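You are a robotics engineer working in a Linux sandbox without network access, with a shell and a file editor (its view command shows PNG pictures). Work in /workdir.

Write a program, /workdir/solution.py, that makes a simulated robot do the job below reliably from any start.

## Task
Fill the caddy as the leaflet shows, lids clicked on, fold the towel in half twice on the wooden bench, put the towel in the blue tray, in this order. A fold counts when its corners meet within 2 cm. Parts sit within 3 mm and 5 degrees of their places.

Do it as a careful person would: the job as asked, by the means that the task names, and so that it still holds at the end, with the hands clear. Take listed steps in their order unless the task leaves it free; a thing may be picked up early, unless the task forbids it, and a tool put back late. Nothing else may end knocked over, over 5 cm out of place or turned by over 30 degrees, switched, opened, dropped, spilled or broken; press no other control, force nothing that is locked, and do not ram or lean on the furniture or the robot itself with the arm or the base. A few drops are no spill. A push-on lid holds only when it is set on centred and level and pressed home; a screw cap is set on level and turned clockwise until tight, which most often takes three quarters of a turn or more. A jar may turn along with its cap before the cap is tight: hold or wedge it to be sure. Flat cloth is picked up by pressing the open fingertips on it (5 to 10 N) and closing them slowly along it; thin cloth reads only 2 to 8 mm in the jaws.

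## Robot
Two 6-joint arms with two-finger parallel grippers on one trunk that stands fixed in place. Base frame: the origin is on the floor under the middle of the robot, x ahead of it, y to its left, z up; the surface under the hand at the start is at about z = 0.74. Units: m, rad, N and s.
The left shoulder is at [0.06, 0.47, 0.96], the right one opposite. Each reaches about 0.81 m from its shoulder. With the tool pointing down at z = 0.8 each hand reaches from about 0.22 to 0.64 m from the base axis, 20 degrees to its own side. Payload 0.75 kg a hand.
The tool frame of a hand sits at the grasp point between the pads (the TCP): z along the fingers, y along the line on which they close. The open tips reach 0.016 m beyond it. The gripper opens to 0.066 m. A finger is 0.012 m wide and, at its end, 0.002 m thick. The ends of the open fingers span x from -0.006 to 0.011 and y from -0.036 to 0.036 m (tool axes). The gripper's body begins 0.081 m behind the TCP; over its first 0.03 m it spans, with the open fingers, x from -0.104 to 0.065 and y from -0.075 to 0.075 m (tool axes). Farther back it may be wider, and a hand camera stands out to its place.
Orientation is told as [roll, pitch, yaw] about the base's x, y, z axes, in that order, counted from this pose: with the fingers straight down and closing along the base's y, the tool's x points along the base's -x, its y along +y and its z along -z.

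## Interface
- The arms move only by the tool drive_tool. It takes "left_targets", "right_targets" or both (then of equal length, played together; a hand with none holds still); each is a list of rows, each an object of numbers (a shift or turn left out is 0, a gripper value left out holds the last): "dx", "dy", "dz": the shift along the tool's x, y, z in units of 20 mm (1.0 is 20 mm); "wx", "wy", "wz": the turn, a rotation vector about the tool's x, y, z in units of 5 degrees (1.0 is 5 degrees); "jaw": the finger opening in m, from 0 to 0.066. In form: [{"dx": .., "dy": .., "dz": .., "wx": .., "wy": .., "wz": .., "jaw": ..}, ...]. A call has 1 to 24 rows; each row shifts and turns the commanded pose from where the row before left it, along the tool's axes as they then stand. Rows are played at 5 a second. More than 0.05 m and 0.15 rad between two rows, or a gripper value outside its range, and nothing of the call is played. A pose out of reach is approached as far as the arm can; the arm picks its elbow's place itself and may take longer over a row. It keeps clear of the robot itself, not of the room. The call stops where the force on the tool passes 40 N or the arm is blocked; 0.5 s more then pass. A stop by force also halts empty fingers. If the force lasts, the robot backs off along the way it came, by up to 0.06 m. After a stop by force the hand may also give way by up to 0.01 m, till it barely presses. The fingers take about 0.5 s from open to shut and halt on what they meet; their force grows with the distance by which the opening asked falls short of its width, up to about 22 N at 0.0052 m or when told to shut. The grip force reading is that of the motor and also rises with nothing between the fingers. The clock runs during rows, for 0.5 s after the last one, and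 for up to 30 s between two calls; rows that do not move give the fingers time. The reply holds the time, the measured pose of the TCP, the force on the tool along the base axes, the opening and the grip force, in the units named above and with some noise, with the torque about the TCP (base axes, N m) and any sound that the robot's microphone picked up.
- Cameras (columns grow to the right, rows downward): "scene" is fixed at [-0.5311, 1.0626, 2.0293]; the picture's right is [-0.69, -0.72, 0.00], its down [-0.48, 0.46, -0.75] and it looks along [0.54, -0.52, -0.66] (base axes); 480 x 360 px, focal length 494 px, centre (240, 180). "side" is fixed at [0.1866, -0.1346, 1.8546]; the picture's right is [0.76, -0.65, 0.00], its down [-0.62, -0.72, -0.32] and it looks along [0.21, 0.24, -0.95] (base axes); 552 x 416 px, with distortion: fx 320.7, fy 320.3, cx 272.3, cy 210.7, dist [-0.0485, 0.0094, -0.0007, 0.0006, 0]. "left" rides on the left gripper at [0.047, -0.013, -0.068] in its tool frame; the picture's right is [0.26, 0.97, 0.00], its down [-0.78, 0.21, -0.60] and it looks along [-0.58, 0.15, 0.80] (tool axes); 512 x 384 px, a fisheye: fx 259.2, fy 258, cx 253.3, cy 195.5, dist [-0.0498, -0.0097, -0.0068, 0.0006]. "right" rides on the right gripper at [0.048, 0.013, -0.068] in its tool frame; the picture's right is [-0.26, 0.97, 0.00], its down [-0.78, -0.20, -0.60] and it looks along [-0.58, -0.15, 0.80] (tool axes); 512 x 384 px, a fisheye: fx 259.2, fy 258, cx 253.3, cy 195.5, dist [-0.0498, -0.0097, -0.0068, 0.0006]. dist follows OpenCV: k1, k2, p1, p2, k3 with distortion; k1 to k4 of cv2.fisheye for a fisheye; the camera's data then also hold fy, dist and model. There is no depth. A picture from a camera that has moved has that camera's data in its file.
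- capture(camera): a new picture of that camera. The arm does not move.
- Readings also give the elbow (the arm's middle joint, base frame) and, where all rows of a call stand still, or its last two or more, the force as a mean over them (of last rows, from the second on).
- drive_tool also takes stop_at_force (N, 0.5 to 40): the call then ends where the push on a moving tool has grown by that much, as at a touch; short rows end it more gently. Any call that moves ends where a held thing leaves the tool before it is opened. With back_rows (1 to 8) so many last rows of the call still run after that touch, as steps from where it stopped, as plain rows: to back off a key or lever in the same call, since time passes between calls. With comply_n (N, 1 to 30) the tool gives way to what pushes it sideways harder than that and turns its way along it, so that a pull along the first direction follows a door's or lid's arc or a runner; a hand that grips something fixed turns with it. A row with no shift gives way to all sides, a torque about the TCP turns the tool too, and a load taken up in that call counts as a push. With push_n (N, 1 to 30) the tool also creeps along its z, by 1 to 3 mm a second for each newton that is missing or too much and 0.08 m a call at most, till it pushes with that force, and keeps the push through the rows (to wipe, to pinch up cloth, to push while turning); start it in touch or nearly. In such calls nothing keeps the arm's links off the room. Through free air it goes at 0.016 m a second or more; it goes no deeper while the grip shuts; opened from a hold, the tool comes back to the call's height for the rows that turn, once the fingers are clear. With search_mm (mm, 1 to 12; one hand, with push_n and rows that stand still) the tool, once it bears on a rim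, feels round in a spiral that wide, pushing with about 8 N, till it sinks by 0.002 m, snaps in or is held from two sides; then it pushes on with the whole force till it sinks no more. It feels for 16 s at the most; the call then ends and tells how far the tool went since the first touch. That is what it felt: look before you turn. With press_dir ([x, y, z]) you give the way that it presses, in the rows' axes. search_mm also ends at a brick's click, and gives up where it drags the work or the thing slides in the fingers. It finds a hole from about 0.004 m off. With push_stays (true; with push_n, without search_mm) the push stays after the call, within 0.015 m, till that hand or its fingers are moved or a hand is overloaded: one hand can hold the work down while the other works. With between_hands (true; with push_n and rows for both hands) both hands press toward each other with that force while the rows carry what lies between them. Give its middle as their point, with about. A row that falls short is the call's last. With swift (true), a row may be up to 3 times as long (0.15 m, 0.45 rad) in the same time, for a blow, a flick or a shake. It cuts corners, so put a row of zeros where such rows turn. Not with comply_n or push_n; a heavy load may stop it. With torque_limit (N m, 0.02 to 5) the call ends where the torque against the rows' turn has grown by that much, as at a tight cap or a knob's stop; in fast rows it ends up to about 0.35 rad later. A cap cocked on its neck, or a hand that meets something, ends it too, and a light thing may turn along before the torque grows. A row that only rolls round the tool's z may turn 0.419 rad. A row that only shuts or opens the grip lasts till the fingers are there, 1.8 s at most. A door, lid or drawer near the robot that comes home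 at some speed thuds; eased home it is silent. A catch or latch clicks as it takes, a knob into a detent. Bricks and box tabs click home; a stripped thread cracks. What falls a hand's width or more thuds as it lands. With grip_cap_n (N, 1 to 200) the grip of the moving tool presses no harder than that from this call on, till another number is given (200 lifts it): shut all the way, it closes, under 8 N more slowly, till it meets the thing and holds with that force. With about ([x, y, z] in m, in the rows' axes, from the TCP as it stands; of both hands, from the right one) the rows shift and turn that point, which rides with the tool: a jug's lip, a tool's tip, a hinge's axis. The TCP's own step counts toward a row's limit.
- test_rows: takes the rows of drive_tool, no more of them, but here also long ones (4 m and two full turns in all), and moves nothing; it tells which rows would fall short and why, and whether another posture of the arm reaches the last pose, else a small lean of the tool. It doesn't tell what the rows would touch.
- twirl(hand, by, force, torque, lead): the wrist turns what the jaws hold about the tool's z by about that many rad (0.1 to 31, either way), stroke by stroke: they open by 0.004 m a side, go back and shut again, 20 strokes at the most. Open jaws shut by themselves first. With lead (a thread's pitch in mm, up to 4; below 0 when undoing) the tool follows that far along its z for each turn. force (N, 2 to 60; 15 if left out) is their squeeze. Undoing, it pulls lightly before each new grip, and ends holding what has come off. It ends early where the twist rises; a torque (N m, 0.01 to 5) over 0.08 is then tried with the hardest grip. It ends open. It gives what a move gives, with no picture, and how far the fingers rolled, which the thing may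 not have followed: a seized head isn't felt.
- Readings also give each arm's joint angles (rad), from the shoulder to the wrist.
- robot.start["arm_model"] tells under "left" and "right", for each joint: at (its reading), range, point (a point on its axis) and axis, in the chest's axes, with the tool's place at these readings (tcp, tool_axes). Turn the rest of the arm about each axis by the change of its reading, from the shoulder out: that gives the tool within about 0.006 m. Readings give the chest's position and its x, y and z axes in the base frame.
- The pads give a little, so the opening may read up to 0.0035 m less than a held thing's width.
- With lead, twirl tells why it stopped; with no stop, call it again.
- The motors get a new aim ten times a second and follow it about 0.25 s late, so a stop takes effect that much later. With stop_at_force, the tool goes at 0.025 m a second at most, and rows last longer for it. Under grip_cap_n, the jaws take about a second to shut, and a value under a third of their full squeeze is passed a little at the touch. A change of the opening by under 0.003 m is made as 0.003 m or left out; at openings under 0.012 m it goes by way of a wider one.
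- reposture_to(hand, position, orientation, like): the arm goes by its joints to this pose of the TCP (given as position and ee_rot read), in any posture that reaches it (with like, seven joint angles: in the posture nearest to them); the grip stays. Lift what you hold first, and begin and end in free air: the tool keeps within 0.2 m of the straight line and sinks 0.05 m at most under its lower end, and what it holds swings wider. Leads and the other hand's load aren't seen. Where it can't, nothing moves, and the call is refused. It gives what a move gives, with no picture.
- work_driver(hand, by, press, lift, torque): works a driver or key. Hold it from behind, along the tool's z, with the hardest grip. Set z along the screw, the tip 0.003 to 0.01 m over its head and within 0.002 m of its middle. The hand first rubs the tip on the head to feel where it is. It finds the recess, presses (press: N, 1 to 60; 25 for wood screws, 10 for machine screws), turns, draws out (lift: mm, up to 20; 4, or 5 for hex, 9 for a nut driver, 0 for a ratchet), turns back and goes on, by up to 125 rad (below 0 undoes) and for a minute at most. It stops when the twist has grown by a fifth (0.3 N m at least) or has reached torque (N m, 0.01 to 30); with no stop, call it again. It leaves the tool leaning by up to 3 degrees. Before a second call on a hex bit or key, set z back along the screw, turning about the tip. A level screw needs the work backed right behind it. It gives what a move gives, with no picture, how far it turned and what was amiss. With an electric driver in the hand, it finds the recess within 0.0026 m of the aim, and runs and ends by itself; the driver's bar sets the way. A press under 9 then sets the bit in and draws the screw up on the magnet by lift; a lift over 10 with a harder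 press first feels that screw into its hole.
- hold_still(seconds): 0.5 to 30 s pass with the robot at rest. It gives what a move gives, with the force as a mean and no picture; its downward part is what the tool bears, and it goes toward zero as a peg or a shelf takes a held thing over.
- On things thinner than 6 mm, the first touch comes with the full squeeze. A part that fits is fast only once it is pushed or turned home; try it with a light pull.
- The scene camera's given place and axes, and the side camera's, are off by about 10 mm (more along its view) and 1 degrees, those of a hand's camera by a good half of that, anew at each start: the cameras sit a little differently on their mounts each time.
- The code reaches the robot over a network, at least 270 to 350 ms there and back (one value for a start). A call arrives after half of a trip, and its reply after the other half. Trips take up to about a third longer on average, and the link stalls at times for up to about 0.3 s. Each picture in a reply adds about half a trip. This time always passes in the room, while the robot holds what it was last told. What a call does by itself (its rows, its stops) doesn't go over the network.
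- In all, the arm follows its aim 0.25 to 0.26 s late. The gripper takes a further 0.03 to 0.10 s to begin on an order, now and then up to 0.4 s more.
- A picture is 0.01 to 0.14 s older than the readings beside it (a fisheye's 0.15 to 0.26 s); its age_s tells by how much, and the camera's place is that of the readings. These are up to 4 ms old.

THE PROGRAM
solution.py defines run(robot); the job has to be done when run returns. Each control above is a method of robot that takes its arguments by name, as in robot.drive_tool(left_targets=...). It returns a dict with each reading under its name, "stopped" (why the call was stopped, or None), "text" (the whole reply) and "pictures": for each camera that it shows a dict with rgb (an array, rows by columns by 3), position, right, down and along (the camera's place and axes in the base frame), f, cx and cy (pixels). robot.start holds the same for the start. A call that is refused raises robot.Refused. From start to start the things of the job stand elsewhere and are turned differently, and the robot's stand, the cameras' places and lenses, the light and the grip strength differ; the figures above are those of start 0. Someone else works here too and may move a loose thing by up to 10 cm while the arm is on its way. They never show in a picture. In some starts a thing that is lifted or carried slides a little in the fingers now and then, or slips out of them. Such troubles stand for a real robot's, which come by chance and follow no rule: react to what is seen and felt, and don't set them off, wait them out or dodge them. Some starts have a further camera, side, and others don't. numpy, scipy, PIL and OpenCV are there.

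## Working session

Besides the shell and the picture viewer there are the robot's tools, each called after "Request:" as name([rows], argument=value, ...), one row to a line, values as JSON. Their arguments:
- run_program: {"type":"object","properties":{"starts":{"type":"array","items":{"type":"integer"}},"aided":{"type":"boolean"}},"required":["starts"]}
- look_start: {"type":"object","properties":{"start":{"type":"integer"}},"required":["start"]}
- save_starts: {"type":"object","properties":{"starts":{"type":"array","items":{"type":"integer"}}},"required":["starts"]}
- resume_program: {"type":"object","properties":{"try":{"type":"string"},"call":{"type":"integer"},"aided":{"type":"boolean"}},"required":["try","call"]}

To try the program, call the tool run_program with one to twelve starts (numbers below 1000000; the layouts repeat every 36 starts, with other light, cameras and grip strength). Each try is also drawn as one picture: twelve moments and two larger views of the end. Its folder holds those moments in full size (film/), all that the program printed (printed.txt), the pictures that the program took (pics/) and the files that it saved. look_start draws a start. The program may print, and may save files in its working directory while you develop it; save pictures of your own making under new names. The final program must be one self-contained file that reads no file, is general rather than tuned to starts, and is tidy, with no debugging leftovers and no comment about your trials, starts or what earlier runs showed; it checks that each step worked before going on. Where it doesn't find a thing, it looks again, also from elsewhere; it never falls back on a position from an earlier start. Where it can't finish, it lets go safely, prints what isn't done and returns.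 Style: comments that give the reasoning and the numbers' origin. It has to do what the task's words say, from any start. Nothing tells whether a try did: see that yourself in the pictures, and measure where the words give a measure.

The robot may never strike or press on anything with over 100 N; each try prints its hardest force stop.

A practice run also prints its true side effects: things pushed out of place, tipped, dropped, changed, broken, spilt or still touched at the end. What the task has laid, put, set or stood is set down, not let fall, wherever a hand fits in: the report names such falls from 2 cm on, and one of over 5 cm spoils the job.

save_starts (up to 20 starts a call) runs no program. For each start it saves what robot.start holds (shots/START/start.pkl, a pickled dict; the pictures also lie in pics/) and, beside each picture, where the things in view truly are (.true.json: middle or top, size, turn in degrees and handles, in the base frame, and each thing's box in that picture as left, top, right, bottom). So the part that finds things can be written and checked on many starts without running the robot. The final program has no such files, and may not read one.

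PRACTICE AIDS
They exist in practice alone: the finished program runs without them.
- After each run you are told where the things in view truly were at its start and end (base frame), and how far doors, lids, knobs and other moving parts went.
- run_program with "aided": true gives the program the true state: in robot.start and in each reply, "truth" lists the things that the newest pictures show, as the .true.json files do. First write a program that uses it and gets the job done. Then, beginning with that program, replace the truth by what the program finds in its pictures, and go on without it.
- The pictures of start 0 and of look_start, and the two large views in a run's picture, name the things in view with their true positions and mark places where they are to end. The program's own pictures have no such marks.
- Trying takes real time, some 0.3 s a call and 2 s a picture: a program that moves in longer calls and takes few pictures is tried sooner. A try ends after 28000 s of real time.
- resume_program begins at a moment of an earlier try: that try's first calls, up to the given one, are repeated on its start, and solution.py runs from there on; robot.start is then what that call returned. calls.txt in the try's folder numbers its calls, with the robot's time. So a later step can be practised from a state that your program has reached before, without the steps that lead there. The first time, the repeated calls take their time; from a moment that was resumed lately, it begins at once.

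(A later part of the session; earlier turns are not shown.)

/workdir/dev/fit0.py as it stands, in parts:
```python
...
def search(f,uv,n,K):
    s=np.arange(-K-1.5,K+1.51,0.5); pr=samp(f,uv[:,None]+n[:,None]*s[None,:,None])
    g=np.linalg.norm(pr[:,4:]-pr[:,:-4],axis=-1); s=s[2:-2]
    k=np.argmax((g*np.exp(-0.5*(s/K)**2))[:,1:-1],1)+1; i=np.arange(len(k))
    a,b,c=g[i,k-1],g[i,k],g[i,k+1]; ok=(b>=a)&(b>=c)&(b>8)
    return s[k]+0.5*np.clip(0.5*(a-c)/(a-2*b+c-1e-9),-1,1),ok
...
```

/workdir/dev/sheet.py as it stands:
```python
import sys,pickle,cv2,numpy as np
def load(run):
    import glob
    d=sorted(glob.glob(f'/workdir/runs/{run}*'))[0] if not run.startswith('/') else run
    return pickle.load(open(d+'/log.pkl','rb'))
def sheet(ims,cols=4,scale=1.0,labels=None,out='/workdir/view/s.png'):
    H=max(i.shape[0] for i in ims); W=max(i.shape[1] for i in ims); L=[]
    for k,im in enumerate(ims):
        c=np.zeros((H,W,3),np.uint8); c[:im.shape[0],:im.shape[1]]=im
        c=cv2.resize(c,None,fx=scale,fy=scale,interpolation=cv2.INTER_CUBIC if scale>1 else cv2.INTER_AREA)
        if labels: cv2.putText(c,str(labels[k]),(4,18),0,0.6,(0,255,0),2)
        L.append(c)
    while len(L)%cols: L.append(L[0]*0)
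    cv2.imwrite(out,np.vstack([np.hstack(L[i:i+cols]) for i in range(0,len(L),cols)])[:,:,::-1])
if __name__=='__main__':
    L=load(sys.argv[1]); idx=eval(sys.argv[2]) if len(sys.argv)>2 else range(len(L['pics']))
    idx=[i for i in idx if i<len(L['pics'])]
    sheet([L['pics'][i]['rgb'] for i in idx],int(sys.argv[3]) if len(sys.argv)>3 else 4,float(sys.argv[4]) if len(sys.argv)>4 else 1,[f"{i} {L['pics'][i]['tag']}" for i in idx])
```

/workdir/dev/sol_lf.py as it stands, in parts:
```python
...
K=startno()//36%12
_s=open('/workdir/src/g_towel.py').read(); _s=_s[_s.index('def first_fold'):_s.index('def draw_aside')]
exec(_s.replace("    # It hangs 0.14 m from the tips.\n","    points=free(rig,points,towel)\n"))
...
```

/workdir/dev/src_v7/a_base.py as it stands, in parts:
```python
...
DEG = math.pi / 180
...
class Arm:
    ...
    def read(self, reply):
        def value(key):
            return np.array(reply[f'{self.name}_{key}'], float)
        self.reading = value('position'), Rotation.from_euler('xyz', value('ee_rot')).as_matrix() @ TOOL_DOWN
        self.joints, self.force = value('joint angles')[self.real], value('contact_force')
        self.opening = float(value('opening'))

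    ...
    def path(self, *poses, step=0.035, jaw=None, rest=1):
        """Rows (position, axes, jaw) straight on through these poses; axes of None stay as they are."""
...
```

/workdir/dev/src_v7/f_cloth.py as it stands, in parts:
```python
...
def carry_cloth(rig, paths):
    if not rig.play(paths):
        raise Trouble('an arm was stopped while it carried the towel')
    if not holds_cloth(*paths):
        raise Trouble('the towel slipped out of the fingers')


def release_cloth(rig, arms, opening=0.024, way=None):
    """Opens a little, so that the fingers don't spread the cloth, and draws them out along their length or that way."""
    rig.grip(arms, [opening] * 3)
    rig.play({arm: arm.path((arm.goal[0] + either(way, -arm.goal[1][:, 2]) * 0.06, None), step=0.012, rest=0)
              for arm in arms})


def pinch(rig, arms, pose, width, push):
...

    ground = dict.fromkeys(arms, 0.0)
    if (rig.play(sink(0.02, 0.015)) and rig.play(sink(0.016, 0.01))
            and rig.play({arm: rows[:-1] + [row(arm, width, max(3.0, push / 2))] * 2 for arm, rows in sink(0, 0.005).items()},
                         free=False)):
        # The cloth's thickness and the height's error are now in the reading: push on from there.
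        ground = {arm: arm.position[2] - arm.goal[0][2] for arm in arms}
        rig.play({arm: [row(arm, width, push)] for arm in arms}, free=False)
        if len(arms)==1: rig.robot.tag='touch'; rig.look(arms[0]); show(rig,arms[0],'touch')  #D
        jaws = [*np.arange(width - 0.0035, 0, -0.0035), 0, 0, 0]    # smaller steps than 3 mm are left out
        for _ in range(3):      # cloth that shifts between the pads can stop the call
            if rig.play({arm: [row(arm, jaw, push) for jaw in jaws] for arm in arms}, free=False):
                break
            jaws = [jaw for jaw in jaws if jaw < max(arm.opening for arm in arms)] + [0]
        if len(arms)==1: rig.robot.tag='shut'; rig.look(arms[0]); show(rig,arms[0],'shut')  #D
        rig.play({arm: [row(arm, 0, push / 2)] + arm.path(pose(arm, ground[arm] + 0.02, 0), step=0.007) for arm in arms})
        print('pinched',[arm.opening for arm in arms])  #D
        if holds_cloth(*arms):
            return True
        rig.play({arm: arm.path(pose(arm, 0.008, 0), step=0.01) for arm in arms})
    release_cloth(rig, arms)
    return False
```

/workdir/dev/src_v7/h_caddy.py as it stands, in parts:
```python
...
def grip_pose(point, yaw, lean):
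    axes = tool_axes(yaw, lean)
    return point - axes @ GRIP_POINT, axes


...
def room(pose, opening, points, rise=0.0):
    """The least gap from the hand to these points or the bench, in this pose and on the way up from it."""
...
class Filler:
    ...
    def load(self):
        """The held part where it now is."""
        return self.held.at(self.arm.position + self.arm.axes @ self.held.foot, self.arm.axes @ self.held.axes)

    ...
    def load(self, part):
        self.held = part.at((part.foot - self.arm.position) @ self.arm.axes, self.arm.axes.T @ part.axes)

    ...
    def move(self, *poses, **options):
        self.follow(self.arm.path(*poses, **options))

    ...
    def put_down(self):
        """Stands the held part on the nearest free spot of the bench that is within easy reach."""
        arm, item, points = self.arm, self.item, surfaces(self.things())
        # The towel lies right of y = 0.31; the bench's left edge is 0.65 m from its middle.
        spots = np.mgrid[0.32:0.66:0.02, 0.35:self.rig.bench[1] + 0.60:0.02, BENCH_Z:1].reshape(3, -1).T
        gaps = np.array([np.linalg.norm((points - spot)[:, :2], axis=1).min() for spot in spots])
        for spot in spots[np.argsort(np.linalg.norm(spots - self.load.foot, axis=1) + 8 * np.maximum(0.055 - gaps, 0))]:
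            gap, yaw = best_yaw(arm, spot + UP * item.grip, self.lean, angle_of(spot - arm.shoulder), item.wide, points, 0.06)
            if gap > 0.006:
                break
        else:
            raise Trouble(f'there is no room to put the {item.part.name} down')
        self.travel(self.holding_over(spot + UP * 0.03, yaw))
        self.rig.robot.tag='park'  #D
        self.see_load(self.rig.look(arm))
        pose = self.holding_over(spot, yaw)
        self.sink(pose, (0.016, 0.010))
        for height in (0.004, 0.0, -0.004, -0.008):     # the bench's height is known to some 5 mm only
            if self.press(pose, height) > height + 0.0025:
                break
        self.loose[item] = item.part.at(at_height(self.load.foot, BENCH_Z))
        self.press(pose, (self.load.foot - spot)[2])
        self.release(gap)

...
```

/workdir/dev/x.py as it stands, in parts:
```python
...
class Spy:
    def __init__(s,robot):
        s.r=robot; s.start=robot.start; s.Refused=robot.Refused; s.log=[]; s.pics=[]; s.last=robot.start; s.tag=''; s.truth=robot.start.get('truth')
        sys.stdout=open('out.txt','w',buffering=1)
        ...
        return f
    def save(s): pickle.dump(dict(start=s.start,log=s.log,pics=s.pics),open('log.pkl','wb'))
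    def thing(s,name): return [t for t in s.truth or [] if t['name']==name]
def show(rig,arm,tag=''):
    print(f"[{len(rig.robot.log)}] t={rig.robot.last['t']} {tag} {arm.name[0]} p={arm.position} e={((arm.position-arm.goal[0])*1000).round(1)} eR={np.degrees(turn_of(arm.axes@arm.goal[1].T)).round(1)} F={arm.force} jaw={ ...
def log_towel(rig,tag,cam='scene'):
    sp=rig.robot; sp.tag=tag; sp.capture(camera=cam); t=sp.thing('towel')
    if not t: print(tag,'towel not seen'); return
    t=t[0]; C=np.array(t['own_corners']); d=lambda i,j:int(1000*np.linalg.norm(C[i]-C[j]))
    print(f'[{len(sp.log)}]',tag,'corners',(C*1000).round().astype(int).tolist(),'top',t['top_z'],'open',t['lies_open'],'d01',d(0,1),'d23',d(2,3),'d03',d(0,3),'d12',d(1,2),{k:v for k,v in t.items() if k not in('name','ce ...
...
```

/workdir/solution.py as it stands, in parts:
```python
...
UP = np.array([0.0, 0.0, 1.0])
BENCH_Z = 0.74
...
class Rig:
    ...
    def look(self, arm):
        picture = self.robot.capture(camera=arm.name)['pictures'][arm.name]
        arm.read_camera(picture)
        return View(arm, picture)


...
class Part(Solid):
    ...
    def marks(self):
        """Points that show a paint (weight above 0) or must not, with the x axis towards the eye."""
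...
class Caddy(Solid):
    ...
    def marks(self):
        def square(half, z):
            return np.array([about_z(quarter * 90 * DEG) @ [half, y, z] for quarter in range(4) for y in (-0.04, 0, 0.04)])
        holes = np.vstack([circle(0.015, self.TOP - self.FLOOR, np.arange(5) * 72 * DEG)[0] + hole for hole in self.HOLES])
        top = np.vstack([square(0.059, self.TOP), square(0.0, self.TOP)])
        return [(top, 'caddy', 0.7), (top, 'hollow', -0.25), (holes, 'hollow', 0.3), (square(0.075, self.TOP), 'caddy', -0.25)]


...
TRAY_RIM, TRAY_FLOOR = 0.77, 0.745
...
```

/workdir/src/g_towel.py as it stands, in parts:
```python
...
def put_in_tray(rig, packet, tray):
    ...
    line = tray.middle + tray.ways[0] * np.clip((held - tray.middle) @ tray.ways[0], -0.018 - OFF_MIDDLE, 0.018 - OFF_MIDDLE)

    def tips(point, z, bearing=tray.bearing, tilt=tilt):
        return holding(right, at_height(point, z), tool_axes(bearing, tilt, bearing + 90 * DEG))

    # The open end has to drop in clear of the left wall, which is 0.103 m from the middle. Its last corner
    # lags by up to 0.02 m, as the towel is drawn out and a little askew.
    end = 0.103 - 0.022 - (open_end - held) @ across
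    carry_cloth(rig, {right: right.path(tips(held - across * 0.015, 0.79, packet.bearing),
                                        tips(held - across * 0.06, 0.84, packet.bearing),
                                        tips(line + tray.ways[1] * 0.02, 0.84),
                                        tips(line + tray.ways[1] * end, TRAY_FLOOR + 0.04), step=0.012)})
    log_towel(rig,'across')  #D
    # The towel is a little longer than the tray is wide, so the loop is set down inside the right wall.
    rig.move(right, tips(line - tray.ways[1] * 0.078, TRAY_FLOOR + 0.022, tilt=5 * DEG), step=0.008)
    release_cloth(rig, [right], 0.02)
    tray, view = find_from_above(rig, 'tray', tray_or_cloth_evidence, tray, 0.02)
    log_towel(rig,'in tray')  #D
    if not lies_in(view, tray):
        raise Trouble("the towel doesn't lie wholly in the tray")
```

```bash
cd /workdir && cat dev/ac.py; cat > dev/ty.py <<'E'
import sys,re,glob,os,numpy as np,pickle
for d in sorted(glob.glob('/workdir/runs/*')):
    if not int(sys.argv[1])<=int(d.split('/')[-1][:3])<=int(sys.argv[-1]) or not os.path.exists(d+'/log.pkl'): continue
    L=pickle.load(open(d+'/log.pkl','rb')); T=[t for r in [L['start']]+[e['reply'] for e in L['log']] for t in r.get('truth') or [] if t['name']=='blue tray' and 'centre' in t]
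    P=[p for p in L['pics'] if p['tag']=='across' and p['cam']=='scene']
    if not T or not P: continue
    r=P[0]['reading']['right_position']; t=[t for t in P[0]['truth'] if t['name']=='towel'][0]; c=np.array(T[0]['centre'])
    print(d[-12:],((np.array(T[-1]['centre'])-c)*1000).round()[:2],'hand',((np.array(r)-c)*1000).round(),'corners y',((np.array(t['own_corners'])-c)[:,1]*1000).round(),'z',(np.array(t['own_corners'])[:,2]*1000-745).round())
E
python dev/ty.py 73 76
```

```text
import sys,re,glob,numpy as np
from sheet import load
for d in sorted(glob.glob('/workdir/runs/*')):
    if not int(sys.argv[1])<=int(d.split('/')[-1][:3])<=int(sys.argv[2]): continue
    C={}
    for l in open(d+'/out.txt'):
        m=re.match(r'\[(\d+)\] (.*) corners (\[\[.*\]\]) top (\S+)',l)
        if m: C[m[2]]=(np.array(eval(m[3])),int(m[1]),float(m[4]))
    if 'across' not in C or 'in tray' not in C: continue
    L=load(d); tr=[t for e in L['log'] for t in e['reply'].get('truth') or [] if t['name']=='blue tray' and 'centre' in t][-1]['centre']
    tr=np.array(tr)*1000; c,k,_=C['across']; p=np.array(L['log'][k-2]['reply']['right_position'])*1000; e=C['in tray'][0]; b=C['fold 2'][0]
    print(d[-12:-9],d[-3:],'hand',(p-tr)[:2].round(),'corner-hand',(c.mean(0)-p)[:2].round(),'wall gap',(tr[1]+103-c[:,1]).round(),'z',c[:,2]-745,'| end gap',(tr[1]+103-e[:,1]).round(),'z',e[:,2]-745,'x %.0f'%(e[:,0].mean()-tr[0]),'top %.0f'%(C['in tray'][2]*1000-745))
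073_start199 [0. 0.] hand [  24. -100.   46.] corners y [102. 102. 103. 103.] z [24. 22. 22. 12.]
073_start200 [0. 0.] hand [   7. -105.   50.] corners y [63. 80. 89. 88.] z [10.  7.  3.  1.]
073_start201 [0. 0.] hand [  32. -104.   50.] corners y [ 75.  90. 103. 100.] z [5. 8. 9. 1.]
073_start202 [0. 0.] hand [  -1. -110.   47.] corners y [50. 68. 73. 80.] z [7. 7. 3. 1.]
073_start203 [0. 0.] hand [  30. -104.   51.] corners y [72. 87. 90. 85.] z [9. 5. 2. 1.]
073_start204 [0. 0.] hand [   2. -107.   50.] corners y [63. 92. 93. 86.] z [ 2. 11.  2.  1.]
073_start205 [0. 0.] hand [  26. -112.   50.] corners y [37. 59. 87. 88.] z [1. 4. 1. 1.]
073_start206 [0. 0.] hand [   7. -105.   53.] corners y [55. 84. 89. 83.] z [1. 7. 3. 1.]
073_start207 [0. 0.] hand [  52. -104.   47.] corners y [ 64. 100. 100.  93.] z [20. 10.  3.  1.]
073_start208 [0. 0.] hand [  -0. -108.   46.] corners y [52. 92. 91. 86.] z [1. 9. 3. 1.]
073_start209 [0. 0.] hand [  29. -110.   46.] corners y [72. 93. 95. 86.] z [2. 8. 2. 1.]
073_start210 [0. 0.] hand [   7. -105.   51.] corners y [90. 92. 89. 83.] z [6. 5. 3. 1.]
074_start211 [0. 0.] hand [  17. -112.   48.] corners y [71. 88. 90. 87.] z [ 9. 11.  3.  1.]
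074_start212 [0. 0.] hand [ -4. -99.  48.] corners y [ 89.  79. 102.  93.] z [1. 3. 5. 1.]
074_start213 [0. 0.] hand [  -4. -116.   48.] corners y [75. 95. 98. 91.] z [1. 7. 2. 1.]
074_start214 [0. 0.] hand [   0. -101.   50.] corners y [ 68. 101.  97.  91.] z [1. 9. 2. 1.]
074_start215 [0. 0.] hand [  -3. -115.   48.] corners y [84. 79. 94. 92.] z [8. 7. 3. 1.]
074_start216 [0. 0.] hand [ -0. -91.  49.] corners y [ 77.  96. 103. 103.] z [ 2. 16. 18.  9.]
074_start217 [0. 0.] hand [  -3. -115.   49.] corners y [75. 89. 97. 93.] z [9. 4. 3. 1.]
074_start218 [0. 0.] hand [  1. -92.  51.] corners y [101. 103. 103. 103.] z [17. 20. 15.  1.]
074_start219 [0. 0.] hand [  33. -109.   48.] corners y [88. 62. 94. 88.] z [4. 4. 3. 1.]
074_start221 [0. 0.] hand [  -4. -109.   45.] corners y [87. 98. 96. 84.] z [3. 7. 3. 1.]
074_start222 [-1.  2.] hand [  -2. -103.   50.] corners y [63. 84. 89. 89.] z [2. 8. 3. 1.]
075_start223 [0. 0.] hand [ -38. -103.   49.] corners y [ 99. 101. 102. 103.] z [23. 26. 25. 22.]
075_start224 [0. 0.] hand [ -27. -111.   46.] corners y [ 99. 100. 102. 103.] z [26. 24. 26. 22.]
075_start225 [0. 0.] hand [ -33. -116.   45.] corners y [100.  71. 103. 103.] z [14. 15. 20. 15.]
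075_start226 [0. 0.] hand [ -27. -117.   49.] corners y [98. 98. 95. 88.] z [7. 5. 2. 1.]
075_start227 [0. 0.] hand [ -31. -111.   48.] corners y [ 98. 103. 103.  95.] z [13. 16. 10.  1.]
075_start228 [0. 0.] hand [ -25. -114.   51.] corners y [ 99. 102. 103. 103.] z [23. 33. 32. 25.]
075_start229 [0. 0.] hand [ -33. -123.   46.] corners y [ 77.  74. 103. 102.] z [ 2.  1. 11.  1.]
075_start230 [0. 0.] hand [ -24. -117.   46.] corners y [91. 88. 98. 94.] z [7. 5. 3. 1.]
075_start231 [0. 0.] hand [ -26. -119.   49.] corners y [86. 83. 98. 88.] z [6. 5. 2. 1.]
075_start232 [0. 0.] hand [ -29. -114.   46.] corners y [102. 103.  99.  89.] z [9. 8. 2. 1.]
075_start233 [0. 0.] hand [ -35. -115.   46.] corners y [103.  90.  97.  92.] z [18.  6.  2.  1.]
075_start234 [0. 0.] hand [ -22. -114.   47.] corners y [58. 73. 90. 84.] z [13.  5.  2.  1.]
076_start235 [0. 0.] hand [ -31. -127.   46.] corners y [100.  97. 100. 100.] z [11.  9.  3.  1.]
076_start236 [0. 0.] hand [ -19. -117.   47.] corners y [82. 81. 95. 89.] z [7. 4. 2. 1.]
076_start237 [0. 0.] hand [ -30. -126.   50.] corners y [ 90.  94. 103. 103.] z [ 9.  9. 21. 12.]
076_start238 [0. 0.] hand [ -24. -125.   45.] corners y [96. 97. 96. 90.] z [7. 5. 3. 1.]
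076_start239 [0. 0.] hand [ -27. -112.   48.] corners y [112. 102. 103. 103.] z [37. 26. 28. 13.]
076_start240 [0. 0.] hand [ -26. -117.   50.] corners y [ 97.  98. 103. 103.] z [13. 13. 15. 11.]
076_start241 [0. 0.] hand [ -29. -121.   47.] corners y [96. 98. 94. 88.] z [6. 5. 2. 1.]
076_start242 [0. 0.] hand [ -30. -108.   45.] corners y [ 96. 103. 100.  95.] z [14. 10.  2.  1.]
076_start243 [0. 0.] hand [  -8. -116.   45.] corners y [ 96.  98. 103.  95.] z [8. 7. 7. 1.]
076_start244 [0. 0.] hand [ -29. -116.   46.] corners y [ 93.  96. 103. 103.] z [ 9. 10. 22. 14.]
076_start245 [0. 0.] hand [ -30. -122.   47.] corners y [ 92.  99. 103. 102.] z [10. 13. 14.  1.]
076_start246 [0. 0.] hand [ -28. -117.   48.] corners y [ 93.  96. 103. 103.] z [11. 11. 14.  1.]
```

```bash
cd /workdir && python - <<'E'
import sys,glob,cv2; sys.path[:0]=['dev']
from sheet import sheet
ims=[];lab=[]
for s in (311,312,317,318,319,320):
    F=sorted(glob.glob(f'runs/080_start{s}/pics/*_right.png'))
    for f in (F[-3],F[-1]): ims.append(cv2.imread(f)[:,:,::-1]); lab.append(f'{s} {f[-13:-10]}')
sheet(ims,4,0.8,lab)
E
```

```text
(no output)
```

View /workdir/view/s.png

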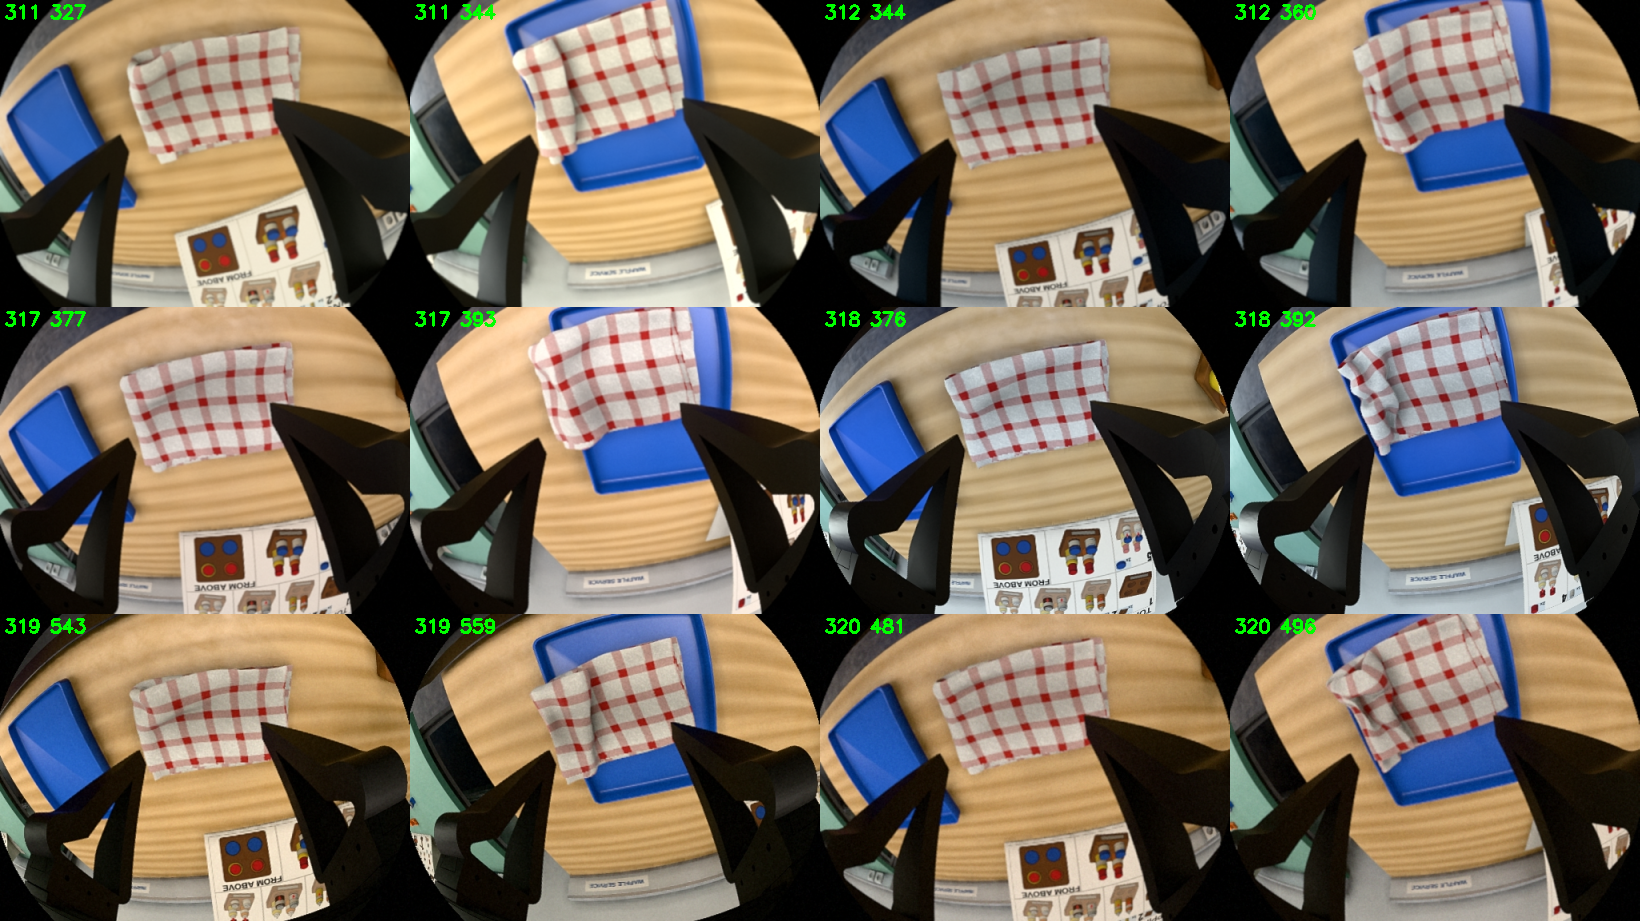

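```bash
cd /workdir && python - <<'E'
import pickle,numpy as np
L=pickle.load(open('runs/076_start241/log.pkl','rb'))
for i,e in enumerate(L['log'][56:],57):
    t=[t for t in e['reply'].get('truth') or [] if t['name']=='towel']
    print(i,e['name'],e['reply'].get('t'),t and (np.array(t[0]['own_corners'])*1000).round().astype(int).tolist(), 'truth' in e['reply'])
E
cat runs/080_start316/printed.txt; tail -12 runs/080_start316/calls.txt
```

```text
57 drive_tool 108.9 [[458, 92, 746], [455, 94, 745], [460, 92, 742], [457, 86, 741]] True
58 capture None [[458, 92, 746], [455, 94, 745], [460, 92, 742], [457, 86, 741]] True
59 drive_tool 112.7 [[458, 92, 746], [455, 94, 745], [460, 92, 742], [457, 86, 741]] True
60 capture None [[458, 92, 746], [455, 94, 745], [460, 92, 742], [457, 86, 741]] True
61 capture None [[458, 92, 746], [455, 94, 745], [460, 92, 742], [457, 86, 741]] True
62 drive_tool 117.4 [[458, 92, 746], [455, 94, 745], [460, 92, 742], [457, 86, 741]] True
63 capture None [[458, 92, 746], [455, 94, 745], [460, 92, 742], [457, 86, 741]] True
64 drive_tool 119.2 [[458, 92, 746], [455, 94, 745], [460, 92, 742], [457, 86, 741]] True
65 drive_tool 120.4 [[458, 92, 746], [455, 94, 745], [460, 92, 742], [457, 86, 741]] True
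66 drive_tool 122.5 [[458, 92, 746], [455, 94, 745], [460, 92, 742], [457, 86, 741]] True
67 drive_tool 123.6 [[458, 92, 746], [455, 94, 745], [460, 92, 742], [457, 86, 741]] True
68 capture None [[458, 92, 746], [455, 94, 745], [460, 92, 742], [457, 86, 741]] True
69 drive_tool 127.8 [[457, 94, 746], [454, 96, 745], [459, 94, 742], [457, 88, 741]] True
70 capture None [[457, 94, 746], [454, 96, 745], [459, 94, 742], [457, 88, 741]] True
71 drive_tool 130.2 [[457, 94, 746], [455, 95, 745], [459, 93, 742], [457, 88, 741]] True
72 drive_tool 136.0 [[462, -149, 745], [460, -148, 744], [464, -151, 743], [463, -157, 741]] True
73 drive_tool 138.9 [[461, -219, 751], [459, -217, 750], [463, -221, 747], [463, -227, 746]] True
74 capture None [[461, -219, 751], [459, -217, 750], [463, -221, 747], [463, -227, 746]] True
75 drive_tool 141.7 [[463, -218, 751], [461, -216, 750], [466, -220, 747], [465, -226, 746]] True
76 drive_tool 143.7 [[463, -218, 751], [461, -216, 750], [466, -220, 747], [465, -226, 746]] True
77 drive_tool 145.8 [[463, -218, 751], [461, -216, 750], [466, -220, 747], [465, -226, 746]] True
78 drive_tool 147.8 [[463, -218, 751], [461, -216, 750], [466, -220, 747], [465, -226, 746]] True
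79 capture None [[463, -218, 751], [461, -216, 750], [466, -220, 747], [465, -226, 746]] True
80 capture None [[463, -218, 751], [461, -216, 750], [466, -220, 747], [465, -226, 746]] True
Stopped, as there is no room to put the shaker lid down. Not done: filling the caddy, the first fold, the second fold, putting the towel in the tray.
The hands could not be cleared: there is no room to put the shaker lid down.
192 353.2 s drive_tool
193 355.5 s drive_tool
194 357.1 s drive_tool
195 357.4 s capture
196 364.8 s drive_tool
197 365.2 s capture
198 367.2 s drive_tool
199 368.5 s drive_tool
200 369.9 s drive_tool
201 370.3 s capture
202 372.6 s drive_tool
203 374.4 s drive_tool
```

```bash
cd /workdir && python - <<'E'
exec(open('/workdir/dev/x.py').read())
for lean in (35,40,45,50,55,60):
    print(lean,[round(1000*room(grip_pose(np.array([0.5,0.4,0.74+g]),0,lean*DEG),0.05,np.zeros((1,3))),1) for g in (0.0115,0.02,0.04)])
E
grep -l "0.778" runs/06*/out.txt runs/05*/out.txt 2>/dev/null | while read f; do echo $f; grep -E "^plan shaker" $f; done; python - <<'E'
import json,glob,numpy as np
from scipy.spatial.transform import Rotation
F=sorted(glob.glob('/workdir/runs/080_start316/pics/*_left.json'))
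for f in F[-2:]:
    d=json.load(open(f)); print(f[-13:],d['position'],d['along'])
E
```

```text
35 [np.float64(31.6), np.float64(40.1), np.float64(60.1)]
40 [np.float64(23.7), np.float64(32.2), np.float64(52.2)]
45 [np.float64(15.7), np.float64(24.2), np.float64(44.2)]
50 [np.float64(7.7), np.float64(16.2), np.float64(36.2)]
55 [np.float64(-0.3), np.float64(8.2), np.float64(28.2)]
60 [np.float64(-8.2), np.float64(0.3), np.float64(20.3)]
runs/062_start149/out.txt
runs/062_start152/out.txt
runs/062_start153/out.txt
runs/063_start155/out.txt
runs/063_start158/out.txt
runs/064_start164/out.txt
runs/065_start178/out.txt
plan shaker lid [0.5602 0.2613 0.74  ] -23 15 True 378.8
plan shaker lid [0.7383 0.3277 0.74  ] -12 35 True 426.8
runs/065_start180/out.txt
plan shaker lid [0.6089 0.4047 0.74  ] -7 15 True 285.1
plan shaker lid [0.7555 0.3461 0.74  ] -10 45 False 335.6
plan shaker lid [0.6414 0.3503 0.74  ] -12 15 True 369.9
runs/065_start184/out.txt
plan shaker lid [0.5994 0.3485 0.74  ] -13 15 True 323.2
plan shaker lid [0.5285 0.3151 0.74  ] -18 15 True 365.6
runs/065_start186/out.txt
plan shaker lid [0.5278 0.3487 0.74  ] -15 15 True 352.2
plan shaker lid [0.6425 0.4725 0.74  ] 0 15 True 394.7
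runs/066_start195/out.txt
runs/050_start119/out.txt
runs/053_start131/out.txt
runs/053_start133/out.txt
runs/057_start137/out.txt
231_left.json [0.6899, 0.3947, 0.7781] [0.9939, 0.0527, -0.0974]
235_left.json [0.6896, 0.3942, 0.767] [0.9966, 0.0535, -0.0636]
```

```bash
cd /workdir && python - <<'E'
import glob,re,collections,os
R=collections.defaultdict(list)
for d in sorted(glob.glob('runs/*')):
    if not os.path.exists(d+'/out.txt'): continue
    t=open(d+'/out.txt').read(); P=re.findall(r'^plan .*\] (\S+) (\S+) (True|False)',t,re.M)
    if P: R[int(re.search(r'start(\d+)',d)[1])%36].append(f"{d[5:8]}:{len(P)}p,{max(int(p[1]) for p in P)}deg"+(' STOP' if re.search('^STOP|^Stopped',t,re.M) else ''))
for k in range(36): print(k,*R[k])
E
cat dev/sol_all.py; cat dev/sol_parts.py | head -30
```

```text
0 031:11p,45deg 065:9p,45deg
1 065:8p,35deg
2 065:9p,15deg STOP
3 031:8p,15deg 036:8p,15deg 065:8p,15deg STOP
4 032:8p,35deg 065:8p,35deg
5 031:8p,50deg 032:10p,50deg 065:11p,50deg
6 032:9p,45deg 065:9p,45deg
7 036:8p,30deg
8 036:8p,20deg
9
10
11 032:8p,35deg
12 036:8p,15deg
13
14 036:8p,35deg
15
16 038:8p,30deg
17
18 032:10p,50deg
19 036:8p,35deg
20
21 032:8p,35deg
22
23
24
25 034:8p,35deg
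26
27 032:7p,35deg 034:10p,20deg STOP 036:8p,35deg
28 031:9p,45deg
29
30 032:8p,35deg
31 036:8p,15deg 065:8p,15deg STOP
32 032:8p,20deg 065:8p,25deg
33 065:8p,35deg
34 032:12p,35deg 034:8p,35deg 065:8p,35deg STOP
35 065:8p,20deg STOP
exec(open('/workdir/dev/x.py').read())
whole=run
def run(robot):
    sp=Spy(robot)
    try: whole(sp)
    finally: sp.save()
exec(open('/workdir/dev/x.py').read())
def run(robot):
    sp=Spy(robot); rig=Rig(sp)
    try: Filler(rig).fill()
    except Trouble as e: print('Trouble',e)
    finally: sp.save()
```

```bash
cd /workdir && python - <<'E'
p='src/h_caddy.py'; s=open(p).read()
s=s.replace('''        for spot in spots[np.argsort(''','''        # In the most leaned grips the hand is nowhere farther than a few millimetres from the bench itself.
        enough = min(0.006, room(grip_pose(UP * (BENCH_Z + item.grip), 0, self.lean), item.wide, points) - 0.001)
        for spot in spots[np.argsort(''').replace("            if gap > 0.006:\n","            if gap > enough:\n")
open(p,'w').write(s)
p='src/f_cloth.py'; s=open(p).read()
s=s.replace("rig.robot.tag='touch'; rig.look(arms[0]); show(rig,arms[0],'touch')","show(rig,arms[0],'touch'); log_towel(rig,'touch')").replace("rig.robot.tag='shut'; rig.look(arms[0]); show(rig,arms[0],'shut')","show(rig,arms[0],'shut'); log_towel(rig,'shut')")
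open(p,'w').write(s)
p='src/g_towel.py'; s=open(p).read()
a=s.index("    carry_cloth(rig, {right: right.path(tips(held - across * 0.015"); b=s.index("    release_cloth(rig, [right], 0.02)")
s=s[:a]+'''    log_towel(rig,'held'); print('end',end)  #D
    carry_cloth(rig, {right: right.path(tips(held - across * 0.015, 0.79, packet.bearing),
                                        tips(held - across * 0.06, 0.84, packet.bearing),
                                        tips(line + tray.ways[1] * 0.02, 0.84),
                                        tips(line + tray.ways[1] * end, TRAY_RIM + 0.02), step=0.012)})
    log_towel(rig,'across')  #D
    # The towel is a little longer than the tray is wide, so the loop is brought back, well over the right wall's
    # rim, and set down inside it.
    rig.move(right, tips(line - tray.ways[1] * 0.085, TRAY_RIM + 0.028, tilt=10 * DEG),
             tips(line - tray.ways[1] * 0.078, TRAY_FLOOR + 0.022, tilt=5 * DEG), step=0.008)
'''+s[b:]
open(p,'w').write(s)
p='dev/x.py'; s=open(p).read()
s=s.replace("sp=rig.robot; sp.tag=tag; sp.capture(camera=cam); t=sp.thing('towel')","sp=rig.robot; sp.tag=tag; t=sp.thing('towel')\n    if not t and sp.truth is not None: sp.capture(camera=cam); t=sp.thing('towel')\n    if hasattr(sp,'marks'): sp.marks[tag]=len(sp.log)")
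s=s.replace("s.pics=[];","s.pics=[]; s.marks={};").replace("pics=s.pics)","pics=s.pics,marks=s.marks)")
open(p,'w').write(s)
E
grep -n "log_towel" src/*.py | cut -c1-170; cp dev/sol_tw.py solution.py
```

```text
src/f_cloth.py:55:        if len(arms)==1: show(rig,arms[0],'touch'); log_towel(rig,'touch')  #D
src/f_cloth.py:61:        if len(arms)==1: show(rig,arms[0],'shut'); log_towel(rig,'shut')  #D
src/g_towel.py:111:        log_towel(rig,'start')  #D
src/g_towel.py:143:    log_towel(rig,'fold 1')  #D
src/g_towel.py:195:    C=log_towel(rig,'drawn'); print('seen static',((corner-C[2:].mean(0))[:2]*1000).round(),'bearing %.1f'%(bearing/DEG))  #D
src/g_towel.py:214:            C=log_towel(rig,'p4' if share[0]==0 else 'p5')  #D
src/g_towel.py:231:        log_towel(rig,'p6' if height==28 else 'p7'); show(rig,right)  #D
src/g_towel.py:274:        if width==0.036: log_towel(rig,'fold 2')  #D
src/g_towel.py:294:    log_towel(rig,'held'); print('end',end)  #D
src/g_towel.py:299:    log_towel(rig,'across')  #D
src/g_towel.py:306:    log_towel(rig,'in tray')  #D
```

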